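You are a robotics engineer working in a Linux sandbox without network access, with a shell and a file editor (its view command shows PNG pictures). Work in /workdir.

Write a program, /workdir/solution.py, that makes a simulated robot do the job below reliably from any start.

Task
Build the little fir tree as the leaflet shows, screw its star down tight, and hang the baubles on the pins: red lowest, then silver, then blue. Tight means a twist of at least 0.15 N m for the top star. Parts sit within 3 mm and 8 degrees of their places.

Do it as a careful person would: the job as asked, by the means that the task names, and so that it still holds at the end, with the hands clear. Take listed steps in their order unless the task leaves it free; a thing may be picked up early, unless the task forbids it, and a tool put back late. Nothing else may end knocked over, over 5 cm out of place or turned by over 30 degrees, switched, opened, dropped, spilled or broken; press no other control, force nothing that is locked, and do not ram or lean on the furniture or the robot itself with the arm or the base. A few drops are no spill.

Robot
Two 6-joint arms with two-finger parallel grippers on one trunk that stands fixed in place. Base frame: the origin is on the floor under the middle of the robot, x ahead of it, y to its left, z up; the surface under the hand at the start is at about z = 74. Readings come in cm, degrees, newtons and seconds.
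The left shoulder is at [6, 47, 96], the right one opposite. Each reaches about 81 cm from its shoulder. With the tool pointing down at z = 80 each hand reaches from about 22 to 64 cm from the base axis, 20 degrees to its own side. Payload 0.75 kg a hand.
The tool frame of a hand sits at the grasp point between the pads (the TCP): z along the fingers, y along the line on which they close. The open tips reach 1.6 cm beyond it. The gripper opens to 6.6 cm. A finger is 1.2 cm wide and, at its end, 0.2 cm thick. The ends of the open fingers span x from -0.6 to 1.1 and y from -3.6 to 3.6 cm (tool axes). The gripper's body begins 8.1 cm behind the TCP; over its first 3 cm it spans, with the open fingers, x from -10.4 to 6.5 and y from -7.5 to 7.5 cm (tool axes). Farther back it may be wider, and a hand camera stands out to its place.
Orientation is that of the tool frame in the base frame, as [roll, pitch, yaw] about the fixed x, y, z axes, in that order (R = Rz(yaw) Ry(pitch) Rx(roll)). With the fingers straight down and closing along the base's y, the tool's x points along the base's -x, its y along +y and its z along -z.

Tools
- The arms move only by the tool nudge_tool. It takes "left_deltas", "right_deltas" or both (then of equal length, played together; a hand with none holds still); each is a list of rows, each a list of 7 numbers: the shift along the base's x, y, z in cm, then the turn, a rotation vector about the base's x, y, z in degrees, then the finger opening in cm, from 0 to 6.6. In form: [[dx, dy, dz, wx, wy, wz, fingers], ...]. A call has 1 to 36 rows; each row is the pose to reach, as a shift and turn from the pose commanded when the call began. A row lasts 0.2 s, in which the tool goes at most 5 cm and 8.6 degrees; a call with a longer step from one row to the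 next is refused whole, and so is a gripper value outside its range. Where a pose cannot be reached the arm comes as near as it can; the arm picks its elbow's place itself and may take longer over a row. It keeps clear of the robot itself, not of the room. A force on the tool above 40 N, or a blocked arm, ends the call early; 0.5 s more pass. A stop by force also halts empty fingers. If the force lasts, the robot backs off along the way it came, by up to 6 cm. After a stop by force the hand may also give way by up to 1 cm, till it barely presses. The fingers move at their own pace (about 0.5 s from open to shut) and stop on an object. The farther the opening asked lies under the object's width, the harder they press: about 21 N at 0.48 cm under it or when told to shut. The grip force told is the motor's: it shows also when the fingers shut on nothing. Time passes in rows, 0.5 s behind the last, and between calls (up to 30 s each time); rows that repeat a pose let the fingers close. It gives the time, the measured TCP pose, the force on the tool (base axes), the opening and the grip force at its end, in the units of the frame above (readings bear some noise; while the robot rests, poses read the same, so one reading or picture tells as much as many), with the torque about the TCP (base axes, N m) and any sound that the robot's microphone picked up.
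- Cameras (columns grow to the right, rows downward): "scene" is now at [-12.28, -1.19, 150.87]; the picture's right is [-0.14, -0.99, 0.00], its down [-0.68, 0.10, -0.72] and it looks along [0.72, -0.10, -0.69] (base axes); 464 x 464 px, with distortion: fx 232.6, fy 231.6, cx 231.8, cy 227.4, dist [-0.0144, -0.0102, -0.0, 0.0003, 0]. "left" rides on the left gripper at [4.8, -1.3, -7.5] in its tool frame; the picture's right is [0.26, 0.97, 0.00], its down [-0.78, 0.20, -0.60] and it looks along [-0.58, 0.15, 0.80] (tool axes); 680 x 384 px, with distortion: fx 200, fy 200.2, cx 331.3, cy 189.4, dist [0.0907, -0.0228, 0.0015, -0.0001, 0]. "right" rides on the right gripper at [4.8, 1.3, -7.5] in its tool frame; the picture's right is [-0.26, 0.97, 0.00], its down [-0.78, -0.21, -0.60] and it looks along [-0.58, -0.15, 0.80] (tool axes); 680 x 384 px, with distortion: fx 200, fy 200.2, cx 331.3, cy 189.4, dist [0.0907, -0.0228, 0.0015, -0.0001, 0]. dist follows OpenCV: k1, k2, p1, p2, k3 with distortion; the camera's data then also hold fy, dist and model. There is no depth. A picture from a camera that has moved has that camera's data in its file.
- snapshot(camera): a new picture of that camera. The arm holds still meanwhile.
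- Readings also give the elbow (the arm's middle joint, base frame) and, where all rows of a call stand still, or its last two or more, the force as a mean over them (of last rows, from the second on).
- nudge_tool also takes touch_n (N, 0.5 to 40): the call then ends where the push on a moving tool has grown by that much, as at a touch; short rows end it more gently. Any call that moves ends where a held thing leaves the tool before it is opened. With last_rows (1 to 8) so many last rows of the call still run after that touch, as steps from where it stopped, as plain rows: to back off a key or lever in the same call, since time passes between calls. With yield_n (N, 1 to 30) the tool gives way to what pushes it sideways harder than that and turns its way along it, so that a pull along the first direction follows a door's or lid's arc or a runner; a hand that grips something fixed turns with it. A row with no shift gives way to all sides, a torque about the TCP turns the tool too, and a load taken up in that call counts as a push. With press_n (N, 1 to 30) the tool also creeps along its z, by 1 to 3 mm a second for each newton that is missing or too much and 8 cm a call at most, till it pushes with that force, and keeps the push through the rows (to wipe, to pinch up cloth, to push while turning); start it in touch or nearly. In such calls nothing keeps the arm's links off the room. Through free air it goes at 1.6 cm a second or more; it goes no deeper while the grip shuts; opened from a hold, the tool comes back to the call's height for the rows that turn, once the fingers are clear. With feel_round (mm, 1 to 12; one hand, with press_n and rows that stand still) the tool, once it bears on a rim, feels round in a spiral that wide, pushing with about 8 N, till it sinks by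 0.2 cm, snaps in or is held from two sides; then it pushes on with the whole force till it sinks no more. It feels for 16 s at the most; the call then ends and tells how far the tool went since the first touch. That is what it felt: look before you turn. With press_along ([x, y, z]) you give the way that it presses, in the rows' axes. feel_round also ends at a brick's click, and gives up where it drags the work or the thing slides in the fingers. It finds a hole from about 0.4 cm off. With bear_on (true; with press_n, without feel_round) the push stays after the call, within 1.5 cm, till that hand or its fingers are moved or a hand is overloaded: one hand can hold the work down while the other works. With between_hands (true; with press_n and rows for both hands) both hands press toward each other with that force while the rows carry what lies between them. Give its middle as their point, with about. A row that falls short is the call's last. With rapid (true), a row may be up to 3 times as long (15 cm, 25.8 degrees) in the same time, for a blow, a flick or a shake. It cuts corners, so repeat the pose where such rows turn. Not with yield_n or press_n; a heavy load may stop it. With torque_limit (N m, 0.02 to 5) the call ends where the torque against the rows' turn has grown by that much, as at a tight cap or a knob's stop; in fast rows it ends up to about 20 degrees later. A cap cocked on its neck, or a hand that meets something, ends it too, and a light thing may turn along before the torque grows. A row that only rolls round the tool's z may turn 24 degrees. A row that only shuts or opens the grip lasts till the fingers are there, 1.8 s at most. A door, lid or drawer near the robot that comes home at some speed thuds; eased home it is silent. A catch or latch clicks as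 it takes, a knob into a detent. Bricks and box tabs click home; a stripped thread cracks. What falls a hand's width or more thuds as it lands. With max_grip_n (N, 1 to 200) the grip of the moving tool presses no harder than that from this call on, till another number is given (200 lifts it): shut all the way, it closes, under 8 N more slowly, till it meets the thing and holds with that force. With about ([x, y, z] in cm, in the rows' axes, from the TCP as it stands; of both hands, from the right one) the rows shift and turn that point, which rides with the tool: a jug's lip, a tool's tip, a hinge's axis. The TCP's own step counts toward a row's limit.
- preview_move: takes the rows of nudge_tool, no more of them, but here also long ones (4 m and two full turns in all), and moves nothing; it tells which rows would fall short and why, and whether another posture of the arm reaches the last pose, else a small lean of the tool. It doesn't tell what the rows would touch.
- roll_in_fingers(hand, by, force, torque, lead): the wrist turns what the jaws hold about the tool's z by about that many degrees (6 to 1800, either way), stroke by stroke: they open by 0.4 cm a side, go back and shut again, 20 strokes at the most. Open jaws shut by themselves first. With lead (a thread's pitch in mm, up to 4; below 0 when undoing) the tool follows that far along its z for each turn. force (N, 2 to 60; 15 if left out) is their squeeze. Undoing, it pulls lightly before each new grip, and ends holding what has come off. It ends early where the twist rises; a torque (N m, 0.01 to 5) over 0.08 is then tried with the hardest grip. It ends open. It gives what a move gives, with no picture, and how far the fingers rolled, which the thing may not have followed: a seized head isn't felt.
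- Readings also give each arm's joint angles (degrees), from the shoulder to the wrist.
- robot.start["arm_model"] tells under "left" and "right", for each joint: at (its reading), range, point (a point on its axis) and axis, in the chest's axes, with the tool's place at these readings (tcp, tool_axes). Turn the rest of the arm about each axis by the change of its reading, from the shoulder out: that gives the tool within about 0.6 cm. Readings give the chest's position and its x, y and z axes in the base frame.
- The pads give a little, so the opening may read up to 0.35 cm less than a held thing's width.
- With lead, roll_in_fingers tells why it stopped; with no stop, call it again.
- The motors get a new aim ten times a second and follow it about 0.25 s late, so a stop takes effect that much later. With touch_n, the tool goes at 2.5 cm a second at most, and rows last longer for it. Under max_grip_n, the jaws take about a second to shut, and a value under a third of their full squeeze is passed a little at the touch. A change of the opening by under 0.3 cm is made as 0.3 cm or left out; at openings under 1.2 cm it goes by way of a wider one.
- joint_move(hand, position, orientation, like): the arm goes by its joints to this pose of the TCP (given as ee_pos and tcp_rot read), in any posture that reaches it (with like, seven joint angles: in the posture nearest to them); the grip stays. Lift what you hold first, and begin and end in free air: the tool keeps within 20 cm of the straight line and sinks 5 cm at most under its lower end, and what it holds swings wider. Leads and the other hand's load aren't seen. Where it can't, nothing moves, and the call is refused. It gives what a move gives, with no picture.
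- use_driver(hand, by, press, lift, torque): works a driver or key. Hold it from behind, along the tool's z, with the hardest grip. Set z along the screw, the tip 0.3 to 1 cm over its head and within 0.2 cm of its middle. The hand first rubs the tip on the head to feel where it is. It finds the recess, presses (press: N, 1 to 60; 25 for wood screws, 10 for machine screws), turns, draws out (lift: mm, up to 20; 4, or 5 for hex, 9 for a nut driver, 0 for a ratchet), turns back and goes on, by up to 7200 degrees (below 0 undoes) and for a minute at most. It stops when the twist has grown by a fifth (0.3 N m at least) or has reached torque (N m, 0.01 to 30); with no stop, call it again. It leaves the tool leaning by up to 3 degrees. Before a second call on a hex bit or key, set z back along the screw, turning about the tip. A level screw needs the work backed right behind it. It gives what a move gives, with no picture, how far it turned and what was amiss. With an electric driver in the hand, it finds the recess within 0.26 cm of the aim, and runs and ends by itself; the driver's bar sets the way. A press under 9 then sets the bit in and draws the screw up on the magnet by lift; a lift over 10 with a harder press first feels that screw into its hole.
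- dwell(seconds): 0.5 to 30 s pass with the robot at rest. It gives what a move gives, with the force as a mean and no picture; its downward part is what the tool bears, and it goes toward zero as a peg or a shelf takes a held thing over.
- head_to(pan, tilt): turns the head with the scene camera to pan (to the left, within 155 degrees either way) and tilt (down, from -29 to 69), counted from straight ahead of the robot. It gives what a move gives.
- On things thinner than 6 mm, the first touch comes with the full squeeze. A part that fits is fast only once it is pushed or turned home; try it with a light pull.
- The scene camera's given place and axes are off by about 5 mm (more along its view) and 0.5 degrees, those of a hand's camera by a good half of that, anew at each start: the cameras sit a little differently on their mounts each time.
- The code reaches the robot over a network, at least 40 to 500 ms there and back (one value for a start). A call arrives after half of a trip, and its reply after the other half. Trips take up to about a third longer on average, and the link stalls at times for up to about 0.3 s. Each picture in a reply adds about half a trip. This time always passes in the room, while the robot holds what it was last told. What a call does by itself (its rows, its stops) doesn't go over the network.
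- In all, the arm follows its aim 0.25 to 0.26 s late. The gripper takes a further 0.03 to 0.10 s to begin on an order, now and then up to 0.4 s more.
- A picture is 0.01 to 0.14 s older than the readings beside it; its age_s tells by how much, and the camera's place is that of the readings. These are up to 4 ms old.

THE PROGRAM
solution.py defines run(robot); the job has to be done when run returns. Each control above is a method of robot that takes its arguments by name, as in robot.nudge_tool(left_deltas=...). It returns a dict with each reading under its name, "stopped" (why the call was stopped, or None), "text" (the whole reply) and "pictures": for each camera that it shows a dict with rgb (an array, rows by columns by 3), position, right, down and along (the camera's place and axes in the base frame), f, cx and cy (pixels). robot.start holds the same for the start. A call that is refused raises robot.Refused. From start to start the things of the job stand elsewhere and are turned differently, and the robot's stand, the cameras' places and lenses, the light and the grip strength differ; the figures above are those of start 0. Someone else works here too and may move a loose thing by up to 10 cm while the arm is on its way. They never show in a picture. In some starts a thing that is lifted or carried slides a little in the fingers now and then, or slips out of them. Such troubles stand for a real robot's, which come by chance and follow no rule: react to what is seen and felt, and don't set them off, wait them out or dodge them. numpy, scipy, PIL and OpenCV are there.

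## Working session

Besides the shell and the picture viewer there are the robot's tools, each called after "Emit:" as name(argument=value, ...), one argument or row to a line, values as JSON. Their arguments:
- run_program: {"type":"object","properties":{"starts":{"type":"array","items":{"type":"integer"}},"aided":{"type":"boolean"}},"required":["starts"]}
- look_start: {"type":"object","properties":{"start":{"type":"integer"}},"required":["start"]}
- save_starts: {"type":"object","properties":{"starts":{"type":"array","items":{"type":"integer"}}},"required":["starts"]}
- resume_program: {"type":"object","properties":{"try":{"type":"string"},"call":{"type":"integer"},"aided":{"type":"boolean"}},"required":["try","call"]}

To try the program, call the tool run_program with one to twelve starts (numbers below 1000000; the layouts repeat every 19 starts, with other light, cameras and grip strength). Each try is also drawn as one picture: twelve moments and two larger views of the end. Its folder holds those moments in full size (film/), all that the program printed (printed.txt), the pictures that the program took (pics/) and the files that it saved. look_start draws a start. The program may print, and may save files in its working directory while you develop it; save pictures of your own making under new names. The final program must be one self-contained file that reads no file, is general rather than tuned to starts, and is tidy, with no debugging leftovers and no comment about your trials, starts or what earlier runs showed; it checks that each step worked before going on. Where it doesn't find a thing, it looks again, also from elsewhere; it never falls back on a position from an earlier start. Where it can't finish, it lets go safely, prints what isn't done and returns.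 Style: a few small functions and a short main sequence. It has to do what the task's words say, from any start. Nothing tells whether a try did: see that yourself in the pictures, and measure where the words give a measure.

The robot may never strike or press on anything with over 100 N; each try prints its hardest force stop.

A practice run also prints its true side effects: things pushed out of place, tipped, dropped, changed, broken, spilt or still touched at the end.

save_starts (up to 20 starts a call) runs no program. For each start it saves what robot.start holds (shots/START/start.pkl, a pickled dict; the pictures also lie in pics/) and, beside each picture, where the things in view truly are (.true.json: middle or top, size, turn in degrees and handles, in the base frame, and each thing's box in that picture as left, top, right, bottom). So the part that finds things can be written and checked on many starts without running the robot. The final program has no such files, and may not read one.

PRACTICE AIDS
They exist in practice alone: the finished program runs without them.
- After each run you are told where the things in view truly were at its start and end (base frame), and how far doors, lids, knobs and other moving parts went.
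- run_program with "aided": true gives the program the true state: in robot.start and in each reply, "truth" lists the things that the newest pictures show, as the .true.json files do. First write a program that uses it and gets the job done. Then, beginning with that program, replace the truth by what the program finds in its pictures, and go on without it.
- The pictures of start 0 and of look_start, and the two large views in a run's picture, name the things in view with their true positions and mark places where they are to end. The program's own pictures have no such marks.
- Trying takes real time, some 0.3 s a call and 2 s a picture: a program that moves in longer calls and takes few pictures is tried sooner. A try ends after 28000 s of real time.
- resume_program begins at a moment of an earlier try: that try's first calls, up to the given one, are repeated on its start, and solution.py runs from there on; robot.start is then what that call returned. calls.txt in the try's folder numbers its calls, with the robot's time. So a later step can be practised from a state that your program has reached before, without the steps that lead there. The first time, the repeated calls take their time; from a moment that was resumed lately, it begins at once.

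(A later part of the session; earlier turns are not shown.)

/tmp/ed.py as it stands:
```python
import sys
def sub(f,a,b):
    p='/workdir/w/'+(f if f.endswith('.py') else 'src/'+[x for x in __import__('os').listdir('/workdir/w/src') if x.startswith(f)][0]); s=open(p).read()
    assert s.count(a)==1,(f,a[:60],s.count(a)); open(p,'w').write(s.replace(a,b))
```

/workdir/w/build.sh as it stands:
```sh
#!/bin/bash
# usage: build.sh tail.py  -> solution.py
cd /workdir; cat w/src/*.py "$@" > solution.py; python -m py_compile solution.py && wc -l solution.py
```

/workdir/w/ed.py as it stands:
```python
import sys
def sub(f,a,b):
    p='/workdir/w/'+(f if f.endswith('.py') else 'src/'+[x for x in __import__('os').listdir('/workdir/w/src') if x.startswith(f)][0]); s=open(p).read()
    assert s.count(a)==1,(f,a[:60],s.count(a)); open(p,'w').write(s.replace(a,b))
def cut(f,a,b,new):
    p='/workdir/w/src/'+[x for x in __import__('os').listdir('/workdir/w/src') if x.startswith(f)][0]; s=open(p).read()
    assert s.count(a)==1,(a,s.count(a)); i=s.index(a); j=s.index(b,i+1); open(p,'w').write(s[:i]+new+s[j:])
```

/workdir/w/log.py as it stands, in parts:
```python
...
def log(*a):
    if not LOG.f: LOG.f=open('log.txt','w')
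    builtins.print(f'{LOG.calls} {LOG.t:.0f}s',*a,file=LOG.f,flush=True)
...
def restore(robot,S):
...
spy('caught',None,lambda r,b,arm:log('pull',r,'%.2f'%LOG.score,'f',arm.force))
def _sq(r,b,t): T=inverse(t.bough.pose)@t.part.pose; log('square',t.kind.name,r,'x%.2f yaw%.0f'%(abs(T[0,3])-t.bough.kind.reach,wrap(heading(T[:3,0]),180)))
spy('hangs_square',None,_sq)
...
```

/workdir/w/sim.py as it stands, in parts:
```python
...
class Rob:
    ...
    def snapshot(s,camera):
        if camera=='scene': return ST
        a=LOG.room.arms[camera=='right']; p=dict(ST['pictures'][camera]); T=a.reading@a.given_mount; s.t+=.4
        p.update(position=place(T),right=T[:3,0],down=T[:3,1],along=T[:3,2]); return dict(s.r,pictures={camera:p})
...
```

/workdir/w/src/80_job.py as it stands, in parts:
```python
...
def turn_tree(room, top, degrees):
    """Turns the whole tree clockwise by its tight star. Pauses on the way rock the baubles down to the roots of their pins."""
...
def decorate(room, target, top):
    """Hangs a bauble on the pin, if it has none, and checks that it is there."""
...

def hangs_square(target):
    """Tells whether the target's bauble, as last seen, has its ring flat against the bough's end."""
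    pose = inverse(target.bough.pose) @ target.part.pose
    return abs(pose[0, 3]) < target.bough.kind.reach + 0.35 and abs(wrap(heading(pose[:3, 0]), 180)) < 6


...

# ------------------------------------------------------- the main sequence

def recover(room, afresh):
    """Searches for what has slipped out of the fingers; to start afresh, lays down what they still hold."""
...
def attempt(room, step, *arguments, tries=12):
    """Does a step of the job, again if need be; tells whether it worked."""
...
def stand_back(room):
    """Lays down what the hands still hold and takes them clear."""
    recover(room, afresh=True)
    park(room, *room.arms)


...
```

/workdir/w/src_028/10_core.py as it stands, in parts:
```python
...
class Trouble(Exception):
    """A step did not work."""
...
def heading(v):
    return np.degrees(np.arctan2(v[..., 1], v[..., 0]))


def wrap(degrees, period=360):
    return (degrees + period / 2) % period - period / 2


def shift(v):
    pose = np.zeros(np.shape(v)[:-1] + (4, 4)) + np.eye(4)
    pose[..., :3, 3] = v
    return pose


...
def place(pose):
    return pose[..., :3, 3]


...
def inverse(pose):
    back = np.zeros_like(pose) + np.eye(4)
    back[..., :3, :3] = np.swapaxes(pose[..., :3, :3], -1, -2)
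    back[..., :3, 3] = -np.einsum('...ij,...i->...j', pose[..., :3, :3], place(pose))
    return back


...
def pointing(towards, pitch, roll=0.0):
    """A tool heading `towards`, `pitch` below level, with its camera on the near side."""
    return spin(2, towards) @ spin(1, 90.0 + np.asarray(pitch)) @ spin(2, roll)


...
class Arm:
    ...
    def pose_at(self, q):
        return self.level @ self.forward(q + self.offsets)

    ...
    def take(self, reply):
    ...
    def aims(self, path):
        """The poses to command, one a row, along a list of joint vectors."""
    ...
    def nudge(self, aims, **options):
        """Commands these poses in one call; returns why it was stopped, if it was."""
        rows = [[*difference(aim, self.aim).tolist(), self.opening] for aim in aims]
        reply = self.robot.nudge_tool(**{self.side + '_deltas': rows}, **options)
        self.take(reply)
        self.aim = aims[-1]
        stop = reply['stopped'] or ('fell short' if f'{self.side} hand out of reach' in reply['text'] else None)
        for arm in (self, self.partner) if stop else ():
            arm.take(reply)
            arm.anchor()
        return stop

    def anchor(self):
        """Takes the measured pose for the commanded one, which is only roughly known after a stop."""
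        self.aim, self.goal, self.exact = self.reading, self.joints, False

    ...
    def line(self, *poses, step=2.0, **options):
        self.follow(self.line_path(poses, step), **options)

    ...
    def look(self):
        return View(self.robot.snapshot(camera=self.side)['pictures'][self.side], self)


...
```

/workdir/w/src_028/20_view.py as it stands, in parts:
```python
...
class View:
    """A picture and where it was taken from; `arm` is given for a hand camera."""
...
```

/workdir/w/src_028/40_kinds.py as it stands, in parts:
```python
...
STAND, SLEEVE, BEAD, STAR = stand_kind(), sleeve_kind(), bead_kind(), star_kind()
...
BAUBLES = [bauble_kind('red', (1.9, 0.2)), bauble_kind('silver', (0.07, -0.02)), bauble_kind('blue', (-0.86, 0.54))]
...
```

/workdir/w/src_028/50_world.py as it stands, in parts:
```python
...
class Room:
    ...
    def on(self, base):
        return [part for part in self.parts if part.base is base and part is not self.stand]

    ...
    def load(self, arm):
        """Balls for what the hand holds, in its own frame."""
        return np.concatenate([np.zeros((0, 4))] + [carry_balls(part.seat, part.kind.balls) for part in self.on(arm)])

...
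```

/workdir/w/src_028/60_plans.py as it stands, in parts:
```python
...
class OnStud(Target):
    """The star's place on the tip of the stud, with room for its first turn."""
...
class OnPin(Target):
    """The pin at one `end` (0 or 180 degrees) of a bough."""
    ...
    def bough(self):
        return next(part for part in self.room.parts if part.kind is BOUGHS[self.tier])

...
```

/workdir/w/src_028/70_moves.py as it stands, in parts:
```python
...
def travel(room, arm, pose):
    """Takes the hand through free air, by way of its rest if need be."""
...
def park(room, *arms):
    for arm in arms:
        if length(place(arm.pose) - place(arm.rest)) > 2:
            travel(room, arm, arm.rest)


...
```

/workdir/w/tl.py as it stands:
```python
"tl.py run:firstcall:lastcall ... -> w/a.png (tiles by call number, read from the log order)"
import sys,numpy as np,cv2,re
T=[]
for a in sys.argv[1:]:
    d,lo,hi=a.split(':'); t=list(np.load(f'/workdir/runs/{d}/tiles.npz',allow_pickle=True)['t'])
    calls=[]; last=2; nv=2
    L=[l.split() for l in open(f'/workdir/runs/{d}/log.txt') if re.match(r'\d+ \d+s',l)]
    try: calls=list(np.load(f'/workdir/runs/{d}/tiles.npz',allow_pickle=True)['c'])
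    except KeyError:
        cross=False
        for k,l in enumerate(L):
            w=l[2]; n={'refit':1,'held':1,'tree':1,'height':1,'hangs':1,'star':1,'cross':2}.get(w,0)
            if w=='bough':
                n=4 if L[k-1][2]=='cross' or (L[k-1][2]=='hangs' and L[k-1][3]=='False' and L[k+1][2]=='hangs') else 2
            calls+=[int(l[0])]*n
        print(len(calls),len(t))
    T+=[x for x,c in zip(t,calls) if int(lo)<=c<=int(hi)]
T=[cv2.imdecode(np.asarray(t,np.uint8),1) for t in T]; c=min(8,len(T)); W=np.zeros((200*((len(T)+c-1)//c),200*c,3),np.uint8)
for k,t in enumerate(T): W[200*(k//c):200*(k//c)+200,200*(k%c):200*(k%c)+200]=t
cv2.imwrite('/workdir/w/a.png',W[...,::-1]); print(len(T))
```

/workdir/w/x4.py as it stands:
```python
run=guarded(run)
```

View /workdir/w/a.png

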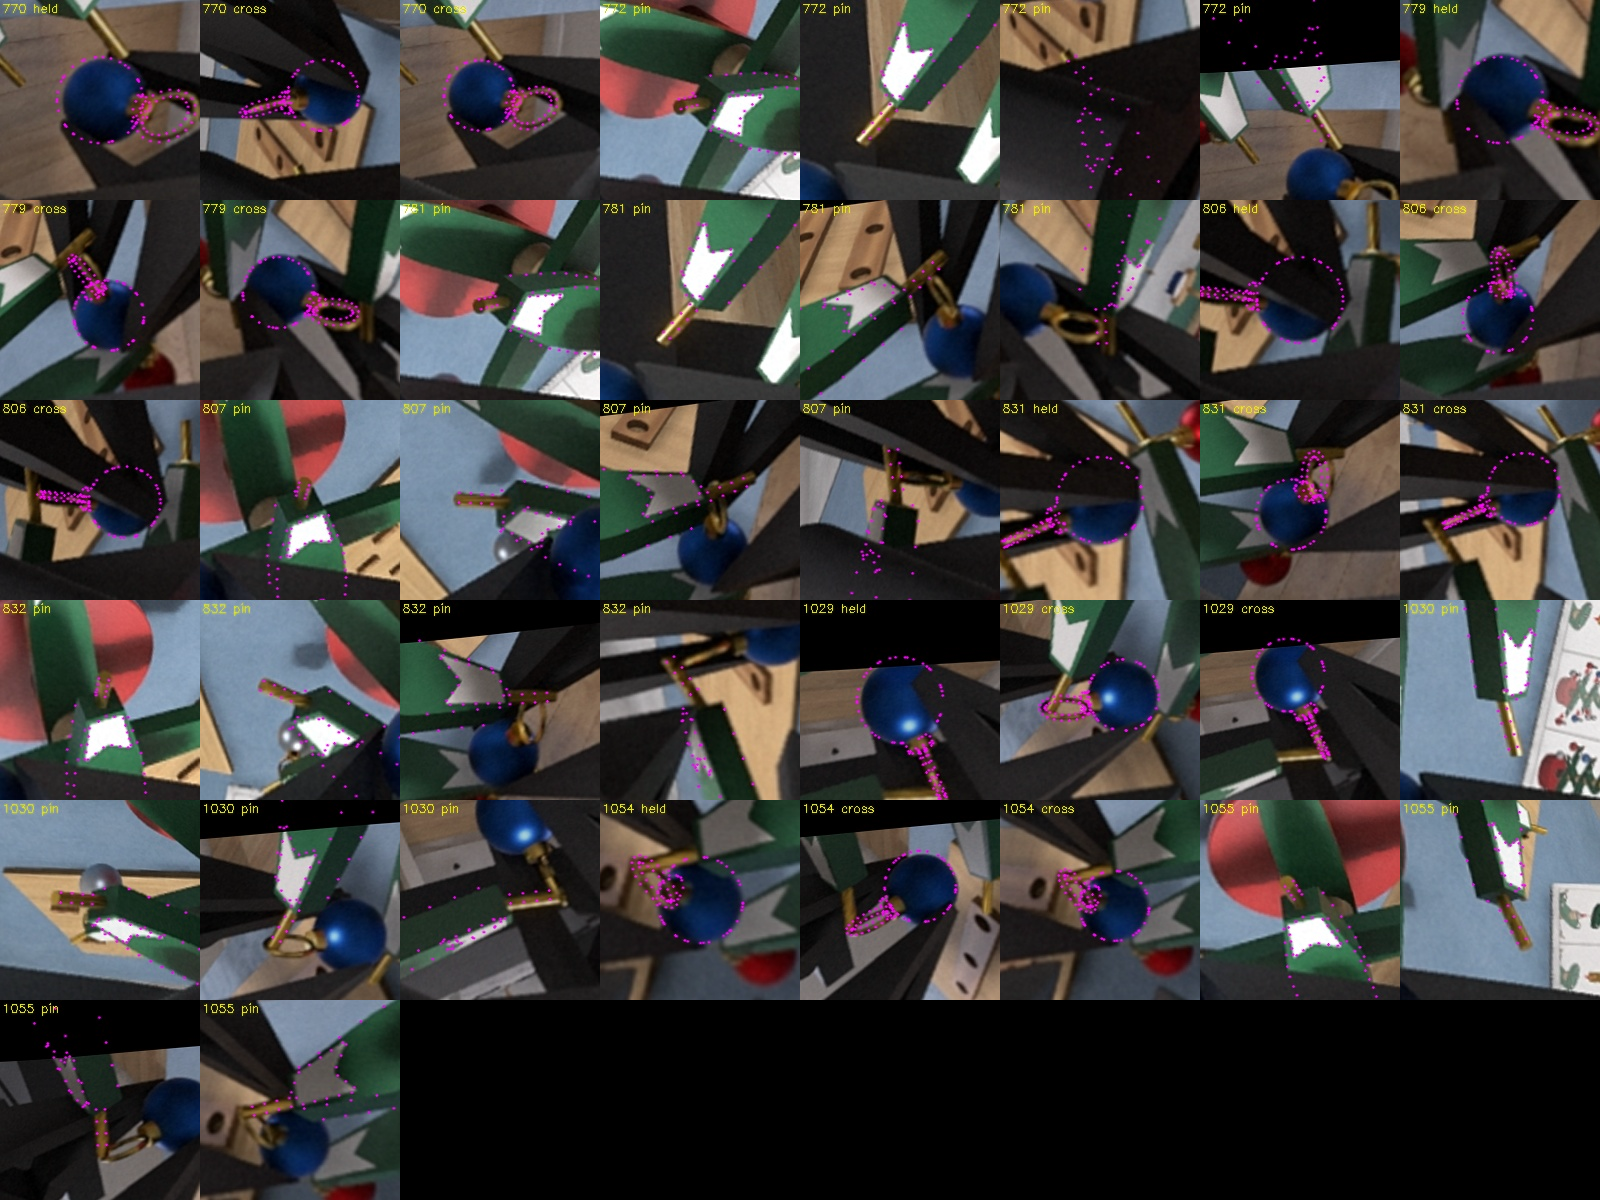

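```bash
cd /workdir; sed -n 1,75p w/src/20_view.py; cat > w/x8.py <<'EOF'
@guarded
def run(robot):
    room=restore(robot,pickle.load(open('/workdir/runs/028_start62/states.pkl','rb'))[-1][1])
    park(room,*room.arms)
    arm=room.arms[1]
    def watch(name):
        g=place(arm.pose_at(arm.goal)); out=[place(arm.pose)-g]
        for k in range(3):
            r=robot.dwell(seconds=0.5 if k<2 else 4); a=copy.copy(arm); a.take(r); out.append(place(a.pose)-g)
        log(name,*out); arm.take(r)
    for P in (shift([40,-18,92])@pointing(100,50),shift([45,-12,90])@pointing(130,70)):
        travel(room,arm,shift(Z)@P); watch('travel')
        arm.line(P,step=.4); watch('down')
        for rep in range(2):
            arm.line(shift(-Z)@P,step=.4); watch('down')
            arm.line(P,step=.4); watch('up')
        arm.line(shift(-Z)@P,step=.4); arm.line(P,step=.4); watch('down-up')
        arm.line(shift(3*Y-Z)@P,step=.4); watch('in')
        arm.line(P,step=.8); watch('out')
    r=robot.snapshot(camera='right'); log(list(r))
EOF
w/build.sh w/log.py w/x8.py
```

```text
# ---------------------------------------------------------------- pictures

class Map:
    """An image, kept in whole numbers to save memory."""

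    def __init__(self, image, kind=np.uint8, scale=1):
        self.image, self.scale = image if scale == 1 else kind(image * scale + 0.5), np.float32(scale)

    def at(self, pixels):
        """Its values at these pixels; 0 outside it."""
        flat = np.float32(pixels).reshape(-1, 2)
        values = cv2.remap(self.image, np.resize(flat, (len(flat) // 512 + 1, 512, 2)), None, cv2.INTER_LINEAR)
        channels = self.image.shape[2:]
        return values.reshape((-1,) + channels)[:len(flat)].reshape(pixels.shape[:-1] + channels) / self.scale


class View:
    """A picture and where it was taken from; `arm` is given for a hand camera."""

    def __init__(self, picture, arm=None):
        self.arm, self.rgb, self.maps = arm, np.asarray(picture['rgb'], np.uint8), {}
        self.focal = np.array([picture['f'], picture['fy']])
        self.centre = np.array([picture['cx'], picture['cy']])
        self.distortion = np.array(picture['dist'], float)
        self.pose = camera_pose(picture)
        if arm:
            self.joints = arm.backward(self.pose @ inverse(arm.given_mount))
            self.locate()
            self.hands = [(arm.mount, arm.width, []), (inverse(arm.partner.pose) @ self.pose, arm.partner.width, BODY)]
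        else:
            self.maps['clear'] = np.ones(self.rgb.shape[:2], np.uint8)

    def locate(self):
        self.pose = self.arm.pose_at(self.joints) @ self.arm.mount

    def within(self, frame):
        """The same picture, with its pose counted from that frame."""
        twin = copy.copy(self)
        twin.pose = inverse(frame) @ self.pose
        return twin

    def without(self, balls):
        """The same picture, with what lies behind these balls masked."""
        twin = copy.copy(self)
        twin.maps = {'clear': self.clear.copy()}
        for ball_, pixel in zip(balls, self.project(balls[:, :3])):
            radius = 1.3 * self.focal[0] * ball_[3] / length(ball_[:3] - self.eye)
            cv2.circle(twin.clear, pixel.astype(int).tolist(), int(min(radius, 150)), 0, -1)
        return twin

    @property
    def eye(self):
        return place(self.pose)

    def project(self, points):
        local = (points - self.eye) @ self.pose[:3, :3]
        flat = local[..., :2] / np.maximum(local[..., 2:], 1e-3)
        r2 = (flat ** 2).sum(-1, keepdims=True)
        k1, k2, p1, p2, k3 = self.distortion
        inner = np.minimum(r2, 3.2)
        pixels = flat * (1 + inner * (k1 + inner * (k2 + inner * k3)) + 2 * (flat @ [p2, p1])[..., None]) + r2 * [p2, p1]
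        return np.where(r2 < 3.2, pixels * self.focal + self.centre, -1000.0)

    def rays(self, pixels):
        """Directions of pixels in the camera's own frame."""
        flat = cv2.undistortPoints(((pixels - self.centre) / self.focal)[:, None], np.eye(3), self.distortion)
        return unit(np.c_[flat[:, 0], np.ones(len(pixels))])

    @property
    def clear(self):
        """1 where the hands don't hide the view."""
        if 'clear' not in self.maps:
            height, width = self.rgb.shape[:2]
            rays = self.rays(grid(np.arange(0, height, 4) + 1.5, np.arange(0, width, 4) + 1.5)[:, ::-1])
            hidden = False
2319 solution.py
```

Emit:
resume_program(
  try="028_start62",
  call=947,
)

```text
start 62: the program ran to its end; ended at 2550 s after 77 calls; force stops 0; side effects: none; picture: runs/031_start62/film.png
truly, at the start (base frame, cm): tree stand middle [44.6, 3.1, 83.9], turned 85.0 degrees; trunk sleeve middle [31.3, -33.3, 76.1], turned -1.0 degrees; longest bough middle [43.2, 33.0, 76.2], turned -90.0 degrees; spacer bead middle [53.2, -31.0, 75.7], turned -14.0 degrees; long bough middle [58.8, 36.9, 75.3], turned 69.0 degrees; spacer bead middle [57.9, -44.7, 75.7], turned -53.0 degrees; medium bough middle [37.7, 33.0, 76.2], turned -90.0 degrees; spacer bead middle [45.7, -44.7, 75.7], turned -60.0 degrees; short bough middle [48.7, 33.0, 76.1], turned -90.0 degrees; spacer bead middle [51.9, -37.5, 75.7], turned -98.0 degrees; shortest bough middle [32.2, 33.0, 76.1], turned -90.0 degrees; red ring bauble middle [65.0, -34.3, 74.9], turned -8.0 degrees; red ring bauble middle [45.6, -37.3, 77.1], turned 31.0 degrees; silver ring bauble middle [54.2, -24.7, 77.1], turned 13.0 degrees; silver ring bauble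 middle [64.7, -26.4, 75.1], turned 93.0 degrees; blue ring bauble middle [39.5, -25.8, 76.1], turned 88.0 degrees
truly, at the end (base frame, cm): tree stand middle [34.2, 5.4, 83.9], turned 37.0 degrees; trunk sleeve middle [34.2, 5.4, 79.3], turned 20.0 degrees; longest bough middle [34.2, 5.4, 81.2], turned 127.0 degrees; spacer bead middle [34.2, 5.4, 85.3], turned 61.0 degrees; long bough middle [34.2, 5.5, 84.0], turned -144.0 degrees; spacer bead middle [34.2, 5.4, 90.9], turned -69.0 degrees; medium bough middle [34.2, 5.4, 86.8], turned -54.0 degrees; spacer bead middle [34.2, 5.4, 88.1], turned -47.0 degrees; short bough middle [34.2, 5.4, 89.5], turned 35.0 degrees; spacer bead middle [34.1, 5.4, 82.5], turned 49.0 degrees; shortest bough middle [34.2, 5.4, 92.3], turned -57.0 degrees; red ring bauble middle [27.7, 14.2, 79.3], turned 148.0 degrees; red ring bauble middle [40.5, -3.1, 79.3], turned 127.0 degrees; silver ring bauble middle [41.4, 10.8, 82.0], turned -144.0 degrees; silver ring bauble middle [26.7, -0.1, 82.1], turned -162.0 degrees; blue ring bauble middle [38.5, -0.5, 84.8], turned -54.0 degrees
```

```bash
cd /workdir; cat runs/031_start62/log.txt | cut -c1-400
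```

```text
953 2400s travel [-0.05 -0.15 -0.03] [-0.02 -0.14 -0.02] [ 0.03 -0.12 -0.  ] [ 0.07 -0.04  0.04]
957 2408s down [ 0.   -0.07  0.11] [-0.01 -0.07  0.07] [-0.02 -0.1   0.06] [-0.04 -0.08  0.  ]
961 2417s down [ 0.   -0.09  0.15] [-0.01 -0.1   0.09] [-0.03 -0.11  0.07] [-0.08 -0.12 -0.  ]
965 2425s up [-0.17 -0.17  0.05] [-0.15 -0.16  0.1 ] [-0.12 -0.13  0.15] [-0.08 -0.1   0.3 ]
969 2434s down [-0.03 -0.15  0.09] [-0.04 -0.16  0.07] [-0.05 -0.17  0.04] [-0.1  -0.17 -0.11]
973 2442s up [ 0.02 -0.15  0.02] [ 0.04 -0.14  0.06] [ 0.06 -0.13  0.12] [ 0.06 -0.09  0.27]
978 2452s down-up [-0.13 -0.1  -0.14] [-0.11 -0.09 -0.1 ] [-0.07 -0.08 -0.02] [-0.03 -0.03  0.11]
982 2461s in [-0.02  0.01 -0.1 ] [ 0.01  0.03 -0.1 ] [ 0.02  0.05 -0.09] [ 0.06  0.08 -0.09]
986 2470s out [-0.15 -0.12  0.1 ] [-0.15 -0.15  0.1 ] [-0.16 -0.16  0.11] [-0.18 -0.17  0.15]
990 2480s travel [-0.18 -0.1  -0.04] [-0.17 -0.09 -0.03] [-0.16 -0.09 -0.03] [-0.1  -0.07 -0.04]
994 2488s down [-0.1  -0.09 -0.03] [-0.12 -0.1  -0.08] [-0.12 -0.09 -0.12] [-0.17 -0.11 -0.21]
998 2496s down [ 0.01 -0.03  0.09] [ 0.   -0.04  0.05] [-0.01 -0.04  0.05] [-0.04 -0.07 -0.08]
1002 2505s up [-0.14 -0.05  0.01] [-0.12 -0.05  0.08] [-0.1  -0.06  0.14] [-0.05 -0.03  0.32]
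1006 2513s down [0.12 0.04 0.07] [0.11 0.03 0.03] [0.12 0.01 0.01] [ 0.07  0.01 -0.11]
1010 2522s up [0.1  0.11 0.01] [0.14 0.08 0.07] [0.16 0.1  0.13] [0.22 0.13 0.29]
1015 2532s down-up [0.05 0.02 0.09] [ 0.08 -0.    0.26] [ 0.09 -0.    0.3 ] [0.11 0.03 0.45]
1019 2541s in [ 0.01 -0.14 -0.09] [ 0.01 -0.13 -0.08] [ 0.02 -0.12 -0.08] [ 0.03 -0.09 -0.08]
1023 2550s out [-0.02 -0.11  0.18] [-0.04 -0.13  0.18] [-0.04 -0.13  0.2 ] [-0.04 -0.13  0.29]
1024 2550s ['stopped', 'text', 'taken', 'pictures']
```

```bash
cd /workdir/w; export OMP_NUM_THREADS=1 OPENBLAS_NUM_THREADS=1; for d in ../runs/030*; do echo == $d; awk '/square/{printf "%s %s %s | ", $4,$7,$8} /askew|is built/{print ""}' $d/log.txt; done; grep -B3 "is not round" ../runs/030*/log.txt | cut -c9-120; grep -B8 -A8 "not where it was" ../runs/030_start7[01]/log.txt ../runs/030_start6[08]/log.txt | cut -c18-150
```

```text
== ../runs/030_start60
red x0.13 yaw-3 | red x0.10 yaw-1 | silver x0.13 yaw-3 | silver x0.15 yaw0 | blue x0.08 yaw-0 | blue x0.10 yaw1 | 
== ../runs/030_start61
== ../runs/030_start64
red x0.08 yaw-1 | red x0.10 yaw-0 | silver x0.13 yaw1 | silver x0.12 yaw10 | 
red x0.13 yaw1 | red x0.12 yaw-1 | silver x0.14 yaw0 | silver x0.11 yaw-1 | blue x0.13 yaw1 | blue x0.11 yaw1 | 
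== ../runs/030_start67
red x0.11 yaw-0 | red x0.09 yaw1 | silver x0.13 yaw-1 | silver x0.11 yaw0 | blue x0.30 yaw-1 | blue x0.11 yaw-1 | 
== ../runs/030_start68
red x0.14 yaw0 | red x0.04 yaw4 | silver x0.03 yaw9 | 
red x0.10 yaw9 | 
red x0.09 yaw1 | red x0.13 yaw-1 | silver x0.22 yaw0 | silver x0.10 yaw-0 | blue x0.10 yaw-3 | blue x0.03 yaw-0 | 
== ../runs/030_start69
red x0.12 yaw0 | red x0.12 yaw-3 | silver x0.15 yaw1 | silver x0.14 yaw-15 | 
red x0.14 yaw2 | red x0.15 yaw-1 | silver x0.13 yaw2 | silver x0.13 yaw-2 | blue x0.09 yaw-2 | blue x0.12 yaw1 | 
== ../runs/030_start70
== ../runs/030_start71
red x0.12 yaw0 | red x0.10 yaw-8 | 
red x0.13 yaw3 | red x0.05 yaw-1 | silver x0.13 yaw-6 | silver x0.11 yaw-1 | blue x0.12 yaw-1 | blue x0.10 yaw-4 | 
030_start60/log.txt-701 1732s bough True 0.68 [-0.   -0.19 -0.02  0.01  0.01  1.08]
030_start60/log.txt-701 1732s ring [ 0.48 -0.16 -0.36]
030_start60/log.txt-704 1737s pull False 0.78 f [ 0.3  0.3 -1.4]
030_start60/log.txt:705 1738s PRINT the ring of the red bauble is not round the pin

030_start67/log.txt-902 2450s bough True 0.53 [-0.01 -0.02  0.    0.01  0.    0.05]
030_start67/log.txt-902 2450s ring [ 0.67  0.18 -0.3 ]
030_start67/log.txt-905 2455s pull False 0.84 f [ 0.6  0.  -1.6]
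030_start67/log.txt:906 2457s PRINT the ring of the silver bauble is not round the pin

030_start68/log.txt-716 1704s bough True 0.64 [ 0.07  0.01  0.03  0.01  0.01 -0.63]
030_start68/log.txt-716 1704s ring [ 0.51  0.21 -0.36]
030_start68/log.txt-719 1707s pull False 0.78 f [ 0.7 -0.3 -2.9]
030_start68/log.txt:720 1709s PRINT the ring of the red bauble is not round the pin

030_start68/log.txt-1246 3038s bough True 0.55 [-0.08  0.24  0.03  0.   -0.    2.94]
030_start68/log.txt-1246 3038s ring [ 0.2  -0.37 -0.03]
030_start68/log.txt-1249 3042s pull False 0.94 f [ 0.1 -1.1 -2.3]
030_start68/log.txt:1250 3043s PRINT the ring of the blue bauble is not round the pin
70/log.txt-413 979s tree True [0.51 0.51 0.51] [35.96  5.45 73.82] -28.7 [ 0.1  -0.06 -0.17  0.96]
70/log.txt-413 979s way cost 0.40
70/log.txt-415 988s held shortest bough 1 0.62 [-0.02 -0.02  0.06  0.1   0.96 -0.28]
70/log.txt-419 994s let go shortest bough left lag [-0.04  0.03 -0.03] f [-2.1  2.6  4.6] 
70/log.txt-425 1007s height 0.03 0.62 [-0.02 -0.06  0.03  0.12  0.11 -0.09]
70/log.txt-425 1007s MARK 12 stack shortest bough cpu 181
70/log.txt-430 1019s refit star False 0.26 [ 46.55 -23.92  75.66] [0. 0. 0. 0. 0. 0.]
70/log.txt-440 1045s found 18 [('star', [46.6, -23.9, 75.6])]
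70/log.txt:440 1045s PRINT the star is not where it was
70/log.txt-444 1053s refit star True 0.33 [ 46.56 -23.91  75.66] [-0.01  0.01  0.04  0.01 -0.03  0.29]
70/log.txt-449 1077s closed star right 2.38 [-0.   -0.    0.05]
70/log.txt-451 1079s held star 1 0.44 [-0.01 -0.   -0.01 -8.69 -3.31 -0.04]
70/log.txt-451 1079s handover
70/log.txt-458 1102s held star 3 0.53 [-0.03 -0.   -0.03  5.53  0.22  3.82]
70/log.txt-458 1102s cross [0.03 0.16 0.11] 0.54
70/log.txt-462 1114s closed star left 0.72 [ 0.04  0.07 -0.13]
70/log.txt-465 1117s held star 1 0.01 [0. 0. 0. 0. 0. 0.]

71/log.txt-924 2345s pull True 0.25 f [ 0.7  1.1 -0.8]
71/log.txt-924 2345s let go silver bauble right lag [-0.05 -0.1   0.17] f [ 0.7  1.1 -0.8] [ 0.74  0.12 -0.09]
71/log.txt-931 2365s bough True 0.67 [-0.23 -0.22 -0.   -0.01 -0.   -2.72]
71/log.txt-931 2365s hangs True 0.41 [ 0.05 -0.19 -0.62]
71/log.txt-931 2365s MARK 17 decorate silver bauble cpu 310
71/log.txt-931 2365s plan blue bauble right cost 1.01 pitch 40
71/log.txt-937 2387s refit blue bauble False 0.00 [39.32 -9.87 76.11] [0. 0. 0. 0. 0. 0.]
71/log.txt-947 2410s found 18 [('blue bauble', [39.4, -2.1, 75.4])]
71/log.txt:947 2410s PRINT the blue bauble is not where it was
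71/log.txt-947 2410s plan blue bauble right cost 2.22 pitch 55
71/log.txt-947 2410s plan blue bauble right cost 1.58 pitch 57
71/log.txt-952 2435s tree True [0.39 0.37 0.39] [36.65  4.5  73.95] -122.6 [ 0.14  0.11 -0.11  1.34]
71/log.txt-952 2435s star height -0.0 0.75 [-0.05 -0.03 21.55]
71/log.txt-956 2450s closed star left 0.7 [-0.2   0.12 -0.11]
71/log.txt-959 2466s let go star left lag [ 0.    0.01 -0.01] f [ 4.1 -5.   3.3] 
71/log.txt-965 2479s tree True [0.45 0.45 0.54] [36.31  4.92 73.99] 69.9 [-0.34  0.42  0.04  2.97]
71/log.txt-969 2491s tree True [0.41 0.41 0.41] [36.4   5.01 73.99] 69.0 [ 0.09  0.09 -0.   -0.85]

60/log.txt-1185 3060s ring [ 1.45 -0.11 -1.15]
60/log.txt-1186 3063s PRINT the ring of the blue bauble missed the pin
60/log.txt-1187 3064s way cost 0.62
60/log.txt-1189 3069s held blue bauble 1 0.62 [-0.04  0.01  0.08  5.03 -0.44 -0.93]
60/log.txt-1191 3073s let go blue bauble right lag [0.08 0.06 0.11] f [0.9 0.1 1.6] 
60/log.txt-1193 3076s plan blue bauble right cost 0.51 pitch 60
60/log.txt-1197 3082s refit blue bauble False 0.00 [ 56.34 -26.    76.31] [0. 0. 0. 0. 0. 0.]
60/log.txt-1207 3103s found 18 [('blue bauble', [58.8, -25.6, 76.1])]
60/log.txt:1207 3103s PRINT the blue bauble is not where it was
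60/log.txt-1207 3103s plan blue bauble right cost 0.83 pitch 71
60/log.txt-1211 3111s refit blue bauble True 0.72 [ 58.76 -25.62  76.07] [ 0.01 -0.02 -0.01 -1.44  1.55  0.19]
60/log.txt-1211 3111s plan blue bauble right cost 1.05 pitch 65
60/log.txt-1216 3129s closed blue bauble right 2.42 [ 0.05 -0.07 -0.1 ]
60/log.txt-1218 3130s held blue bauble 1 0.69 [-0.13 -0.01 -0.16  5.08  0.33 -2.28]
60/log.txt-1218 3130s way cost 0.11
60/log.txt-1222 3139s held blue bauble 2 0.59 [-0.06  0.    0.11  1.33 -5.16  0.18]
60/log.txt-1222 3139s bough True 0.61 [ 0.02 -0.16 -0.05  0.01  0.01  1.29]

68/log.txt-760 1809s tree True [0.5  0.51 0.5 ] [36.56  5.44 73.9 ] -58.1 [ 0.06  0.32 -0.26 -1.47]
68/log.txt-760 1809s star height 0.01 0.67 [-0.   -0.05 21.56]
68/log.txt-764 1820s closed star left 0.71 [ 0.04  0.   -0.02]
68/log.txt-767 1836s let go star left lag [-0.  0.  0.] f [-0.9  0.4 -2.4] 
68/log.txt-773 1849s tree True [0.46 0.46 0.54] [36.69  5.5  73.93] 117.4 [0.13 0.06 0.03 4.37]
68/log.txt-773 1849s turned by 186 asked 189
68/log.txt-778 1866s refit red bauble False 0.00 [ 53.33 -41.05  76.31] [0. 0. 0. 0. 0. 0.]
68/log.txt-788 1887s found 18 [('red bauble', [45.2, -36.8, 76.1])]
68/log.txt:788 1887s PRINT the red bauble is not where it was
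68/log.txt-788 1887s plan red bauble right cost 0.89 pitch 42
68/log.txt-792 1895s refit red bauble True 0.58 [ 45.25 -36.83  76.02] [ 0.02 -0.08 -0.1   5.74 12.32 -6.35]
68/log.txt-792 1895s plan red bauble right cost 1.15 pitch 60
68/log.txt-796 1907s closed red bauble right 2.44 [-0.01  0.16 -0.02]
68/log.txt-798 1909s held red bauble 1 0.52 [ 0.15 -0.   -0.16  1.69 -2.68  4.28]
68/log.txt-798 1909s way cost 0.10
68/log.txt-802 1917s held red bauble 2 0.51 [-0.03 -0.    0.09  3.32 -1.83  3.1 ]
68/log.txt-802 1917s bough True 0.75 [-0.17 -0.27  0.22  0.01  0.01  1.52]
```

```bash
cd /workdir/w; export OMP_NUM_THREADS=1 OPENBLAS_NUM_THREADS=1; python tl.py 030_start60:699:701 030_start67:900:902 030_start68:714:716 030_start68:1244:1246 030_start61:733:734
```

```text
35
```

View /workdir/w/a.png

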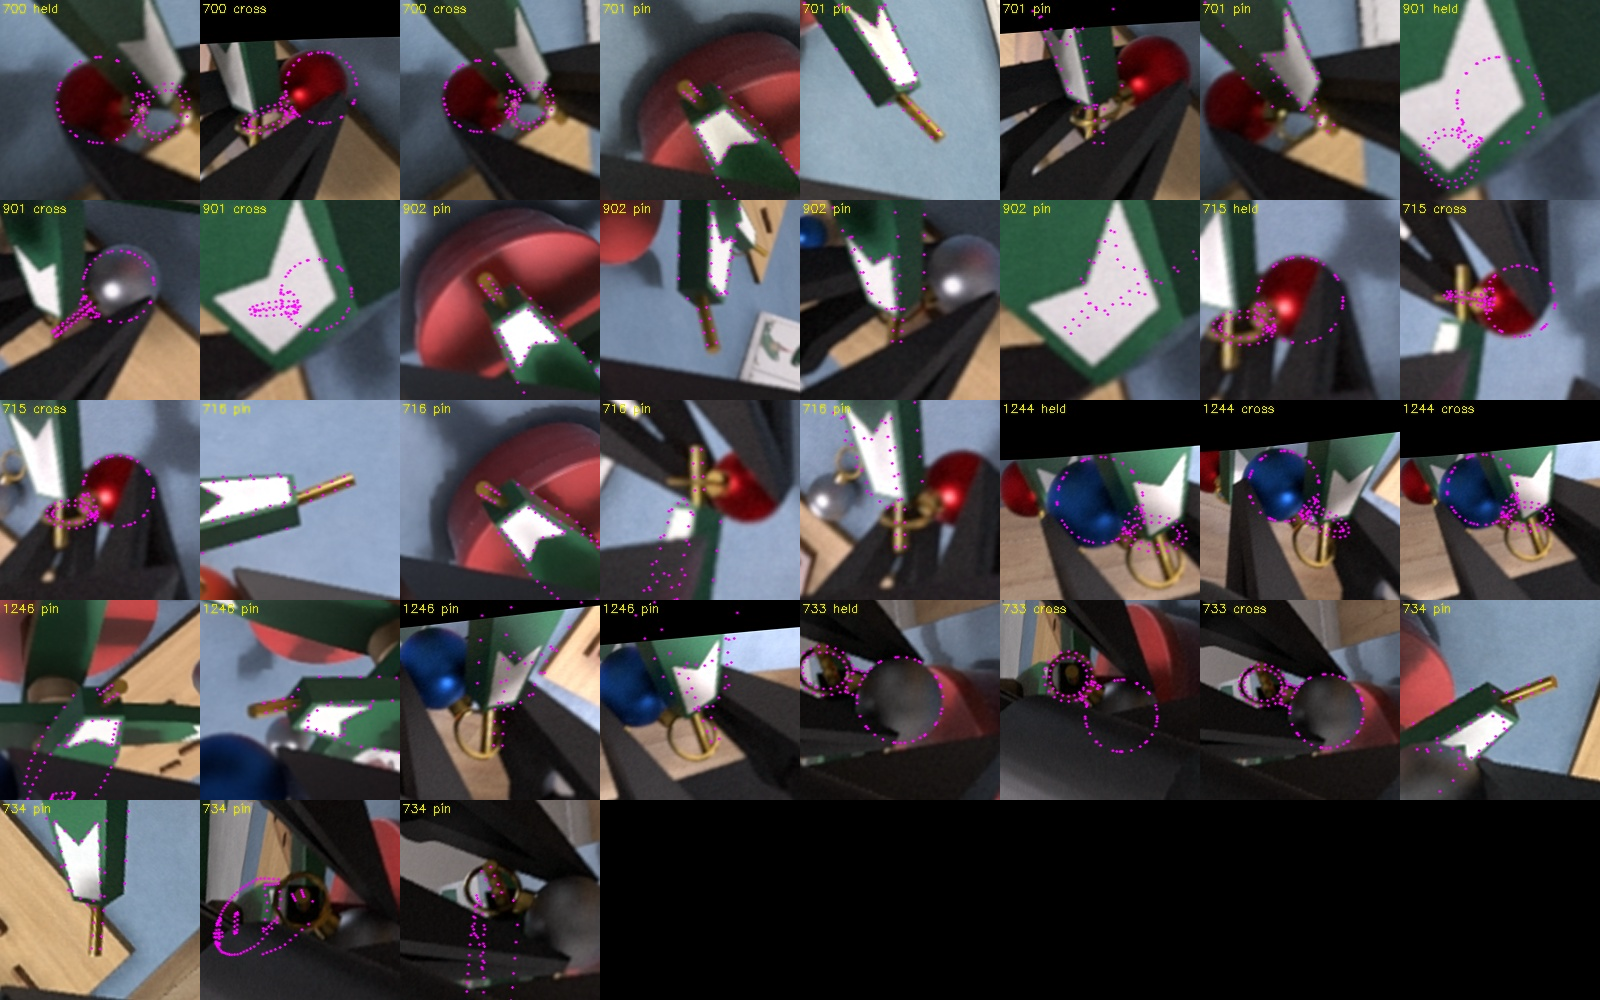

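```bash
cd /workdir/w; export OMP_NUM_THREADS=1 OPENBLAS_NUM_THREADS=1; python - <<'EOF'
from ed import *
sub('10','''        self.take(reply)
        self.aim = aims[-1]
        stop = reply['stopped'] or ('fell short' if f'{self.side} hand out of reach' in reply['text'] else None)
        for arm in (self, self.partner) if stop else ():
            arm.take(reply)
            arm.anchor()
        return stop
''','''        stop = reply['stopped'] or ('fell short' if f'{self.side} hand out of reach' in reply['text'] else None)
        self.aim = aims[-1]
        for arm in self, self.partner:      # an arm at rest still creeps by millimetres
            arm.take(reply)
            if stop:
                arm.anchor()
        return stop
''')
sub('10','''        return View(self.robot.snapshot(camera=self.side)['pictures'][self.side], self)
''','''        view = View(self.robot.snapshot(camera=self.side)['pictures'][self.side], self)
        self.joints = view.joints
        return view
''')
cut('80','def hangs_square(target):','''

# ------------------------------------------------------- the main sequence''','''def hangs_square(room, target, top):
    """Checks the pin's bauble; tells whether its ring lies flat against the bough's end."""
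    decorate(room, target, top)
    pose = inverse(target.bough.pose) @ target.part.pose
    return abs(pose[0, 3]) < target.bough.kind.reach + 0.35 and abs(wrap(heading(pose[:3, 0]), 180)) < 6


def straighten(room, pins, top):
    """Rocks the baubles into their places and checks them all, if need be twice."""
    if all(pin.part for pin in pins):
        turn_tree(room, top, 120)
    for pin in pins:
        if not any(hangs_square(room, pin, top) for _ in range(2)):
            raise Trouble(f'a {pin.kind.name} hangs askew')
''')
s=open('log.py').read()
s=s.replace("def _sq(r,b,t):","def _sq(r,b,room,t,top):")
open('log.py','w').write(s)
EOF
cat > x6.py <<'EOF'
def rebuild(room):
    top=OnStud(room,STAR); top.part=[p for p in room.parts if p.kind is STAR][0]; pins=[]
    for p in room.on(room.stand):
        if p.kind in BAUBLES:
            t=OnPin(room,BAUBLES.index(p.kind)); t.part=p
            t.end=0 if (inverse(t.bough.pose)@p.pose)[0,3]>0 else 180; pins.append(t)
    return top,pins
@guarded
def run(robot):
    room=restore(robot,pickle.load(open('/workdir/runs/028_start62/states.pkl','rb'))[-1][1])
    top,pins=rebuild(room)
    log(attempt(room,straighten,pins,top))
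    stand_back(room)
EOF
cd ..; w/build.sh w/log.py w/x6.py; python -c "import solution"
```

```text
2314 solution.py
```

Emit:
resume_program(
  try="028_start62",
  call=947,
)

```text
start 62: the program ran to its end; ended at 2637 s after 86 calls; force stops 0; side effects: none; picture: runs/032_start62/film.png
truly, at the start (base frame, cm): tree stand middle [44.6, 3.1, 83.9], turned 85.0 degrees; trunk sleeve middle [31.3, -33.3, 76.1], turned -1.0 degrees; longest bough middle [43.2, 33.0, 76.2], turned -90.0 degrees; spacer bead middle [53.2, -31.0, 75.7], turned -14.0 degrees; long bough middle [58.8, 36.9, 75.3], turned 69.0 degrees; spacer bead middle [57.9, -44.7, 75.7], turned -53.0 degrees; medium bough middle [37.7, 33.0, 76.2], turned -90.0 degrees; spacer bead middle [45.7, -44.7, 75.7], turned -60.0 degrees; short bough middle [48.7, 33.0, 76.1], turned -90.0 degrees; spacer bead middle [51.9, -37.5, 75.7], turned -98.0 degrees; shortest bough middle [32.2, 33.0, 76.1], turned -90.0 degrees; red ring bauble middle [65.0, -34.3, 74.9], turned -8.0 degrees; red ring bauble middle [45.6, -37.3, 77.1], turned 31.0 degrees; silver ring bauble middle [54.2, -24.7, 77.1], turned 13.0 degrees; silver ring bauble middle [64.7, -26.4, 75.1], turned 93.0 degrees; blue ring bauble middle [39.5, -25.8, 76.1], turned 88.0 degrees
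truly, at the end (base frame, cm): tree stand middle [33.6, 5.4, 83.9], turned 160.0 degrees; trunk sleeve middle [33.6, 5.5, 79.3], turned 143.0 degrees; longest bough middle [33.6, 5.5, 81.2], turned -110.0 degrees; spacer bead middle [33.6, 5.4, 85.3], turned -176.0 degrees; long bough middle [33.6, 5.4, 84.0], turned -20.0 degrees; medium bough middle [33.6, 5.4, 86.8], turned 70.0 degrees; short bough middle [33.6, 5.4, 89.5], turned 158.0 degrees; spacer bead middle [33.6, 5.4, 82.5], turned 173.0 degrees; shortest bough middle [33.6, 5.4, 92.3], turned 67.0 degrees; red ring bauble middle [30.0, -4.5, 79.2], turned -110.0 degrees; red ring bauble middle [37.1, 15.5, 79.2], turned -110.0 degrees; silver ring bauble middle [25.1, 8.5, 82.0], turned -20.0 degrees; silver ring bauble middle [42.0, 2.4, 82.0], turned -20.0 degrees; blue ring bauble middle [36.2, 12.4, 84.8], turned 70.0 degrees; blue ring bauble middle [31.0, -1.5, 84.8], turned 70.0 degrees; top star middle [33.6, 5.4, 95.3], turned -31.0 degrees
```

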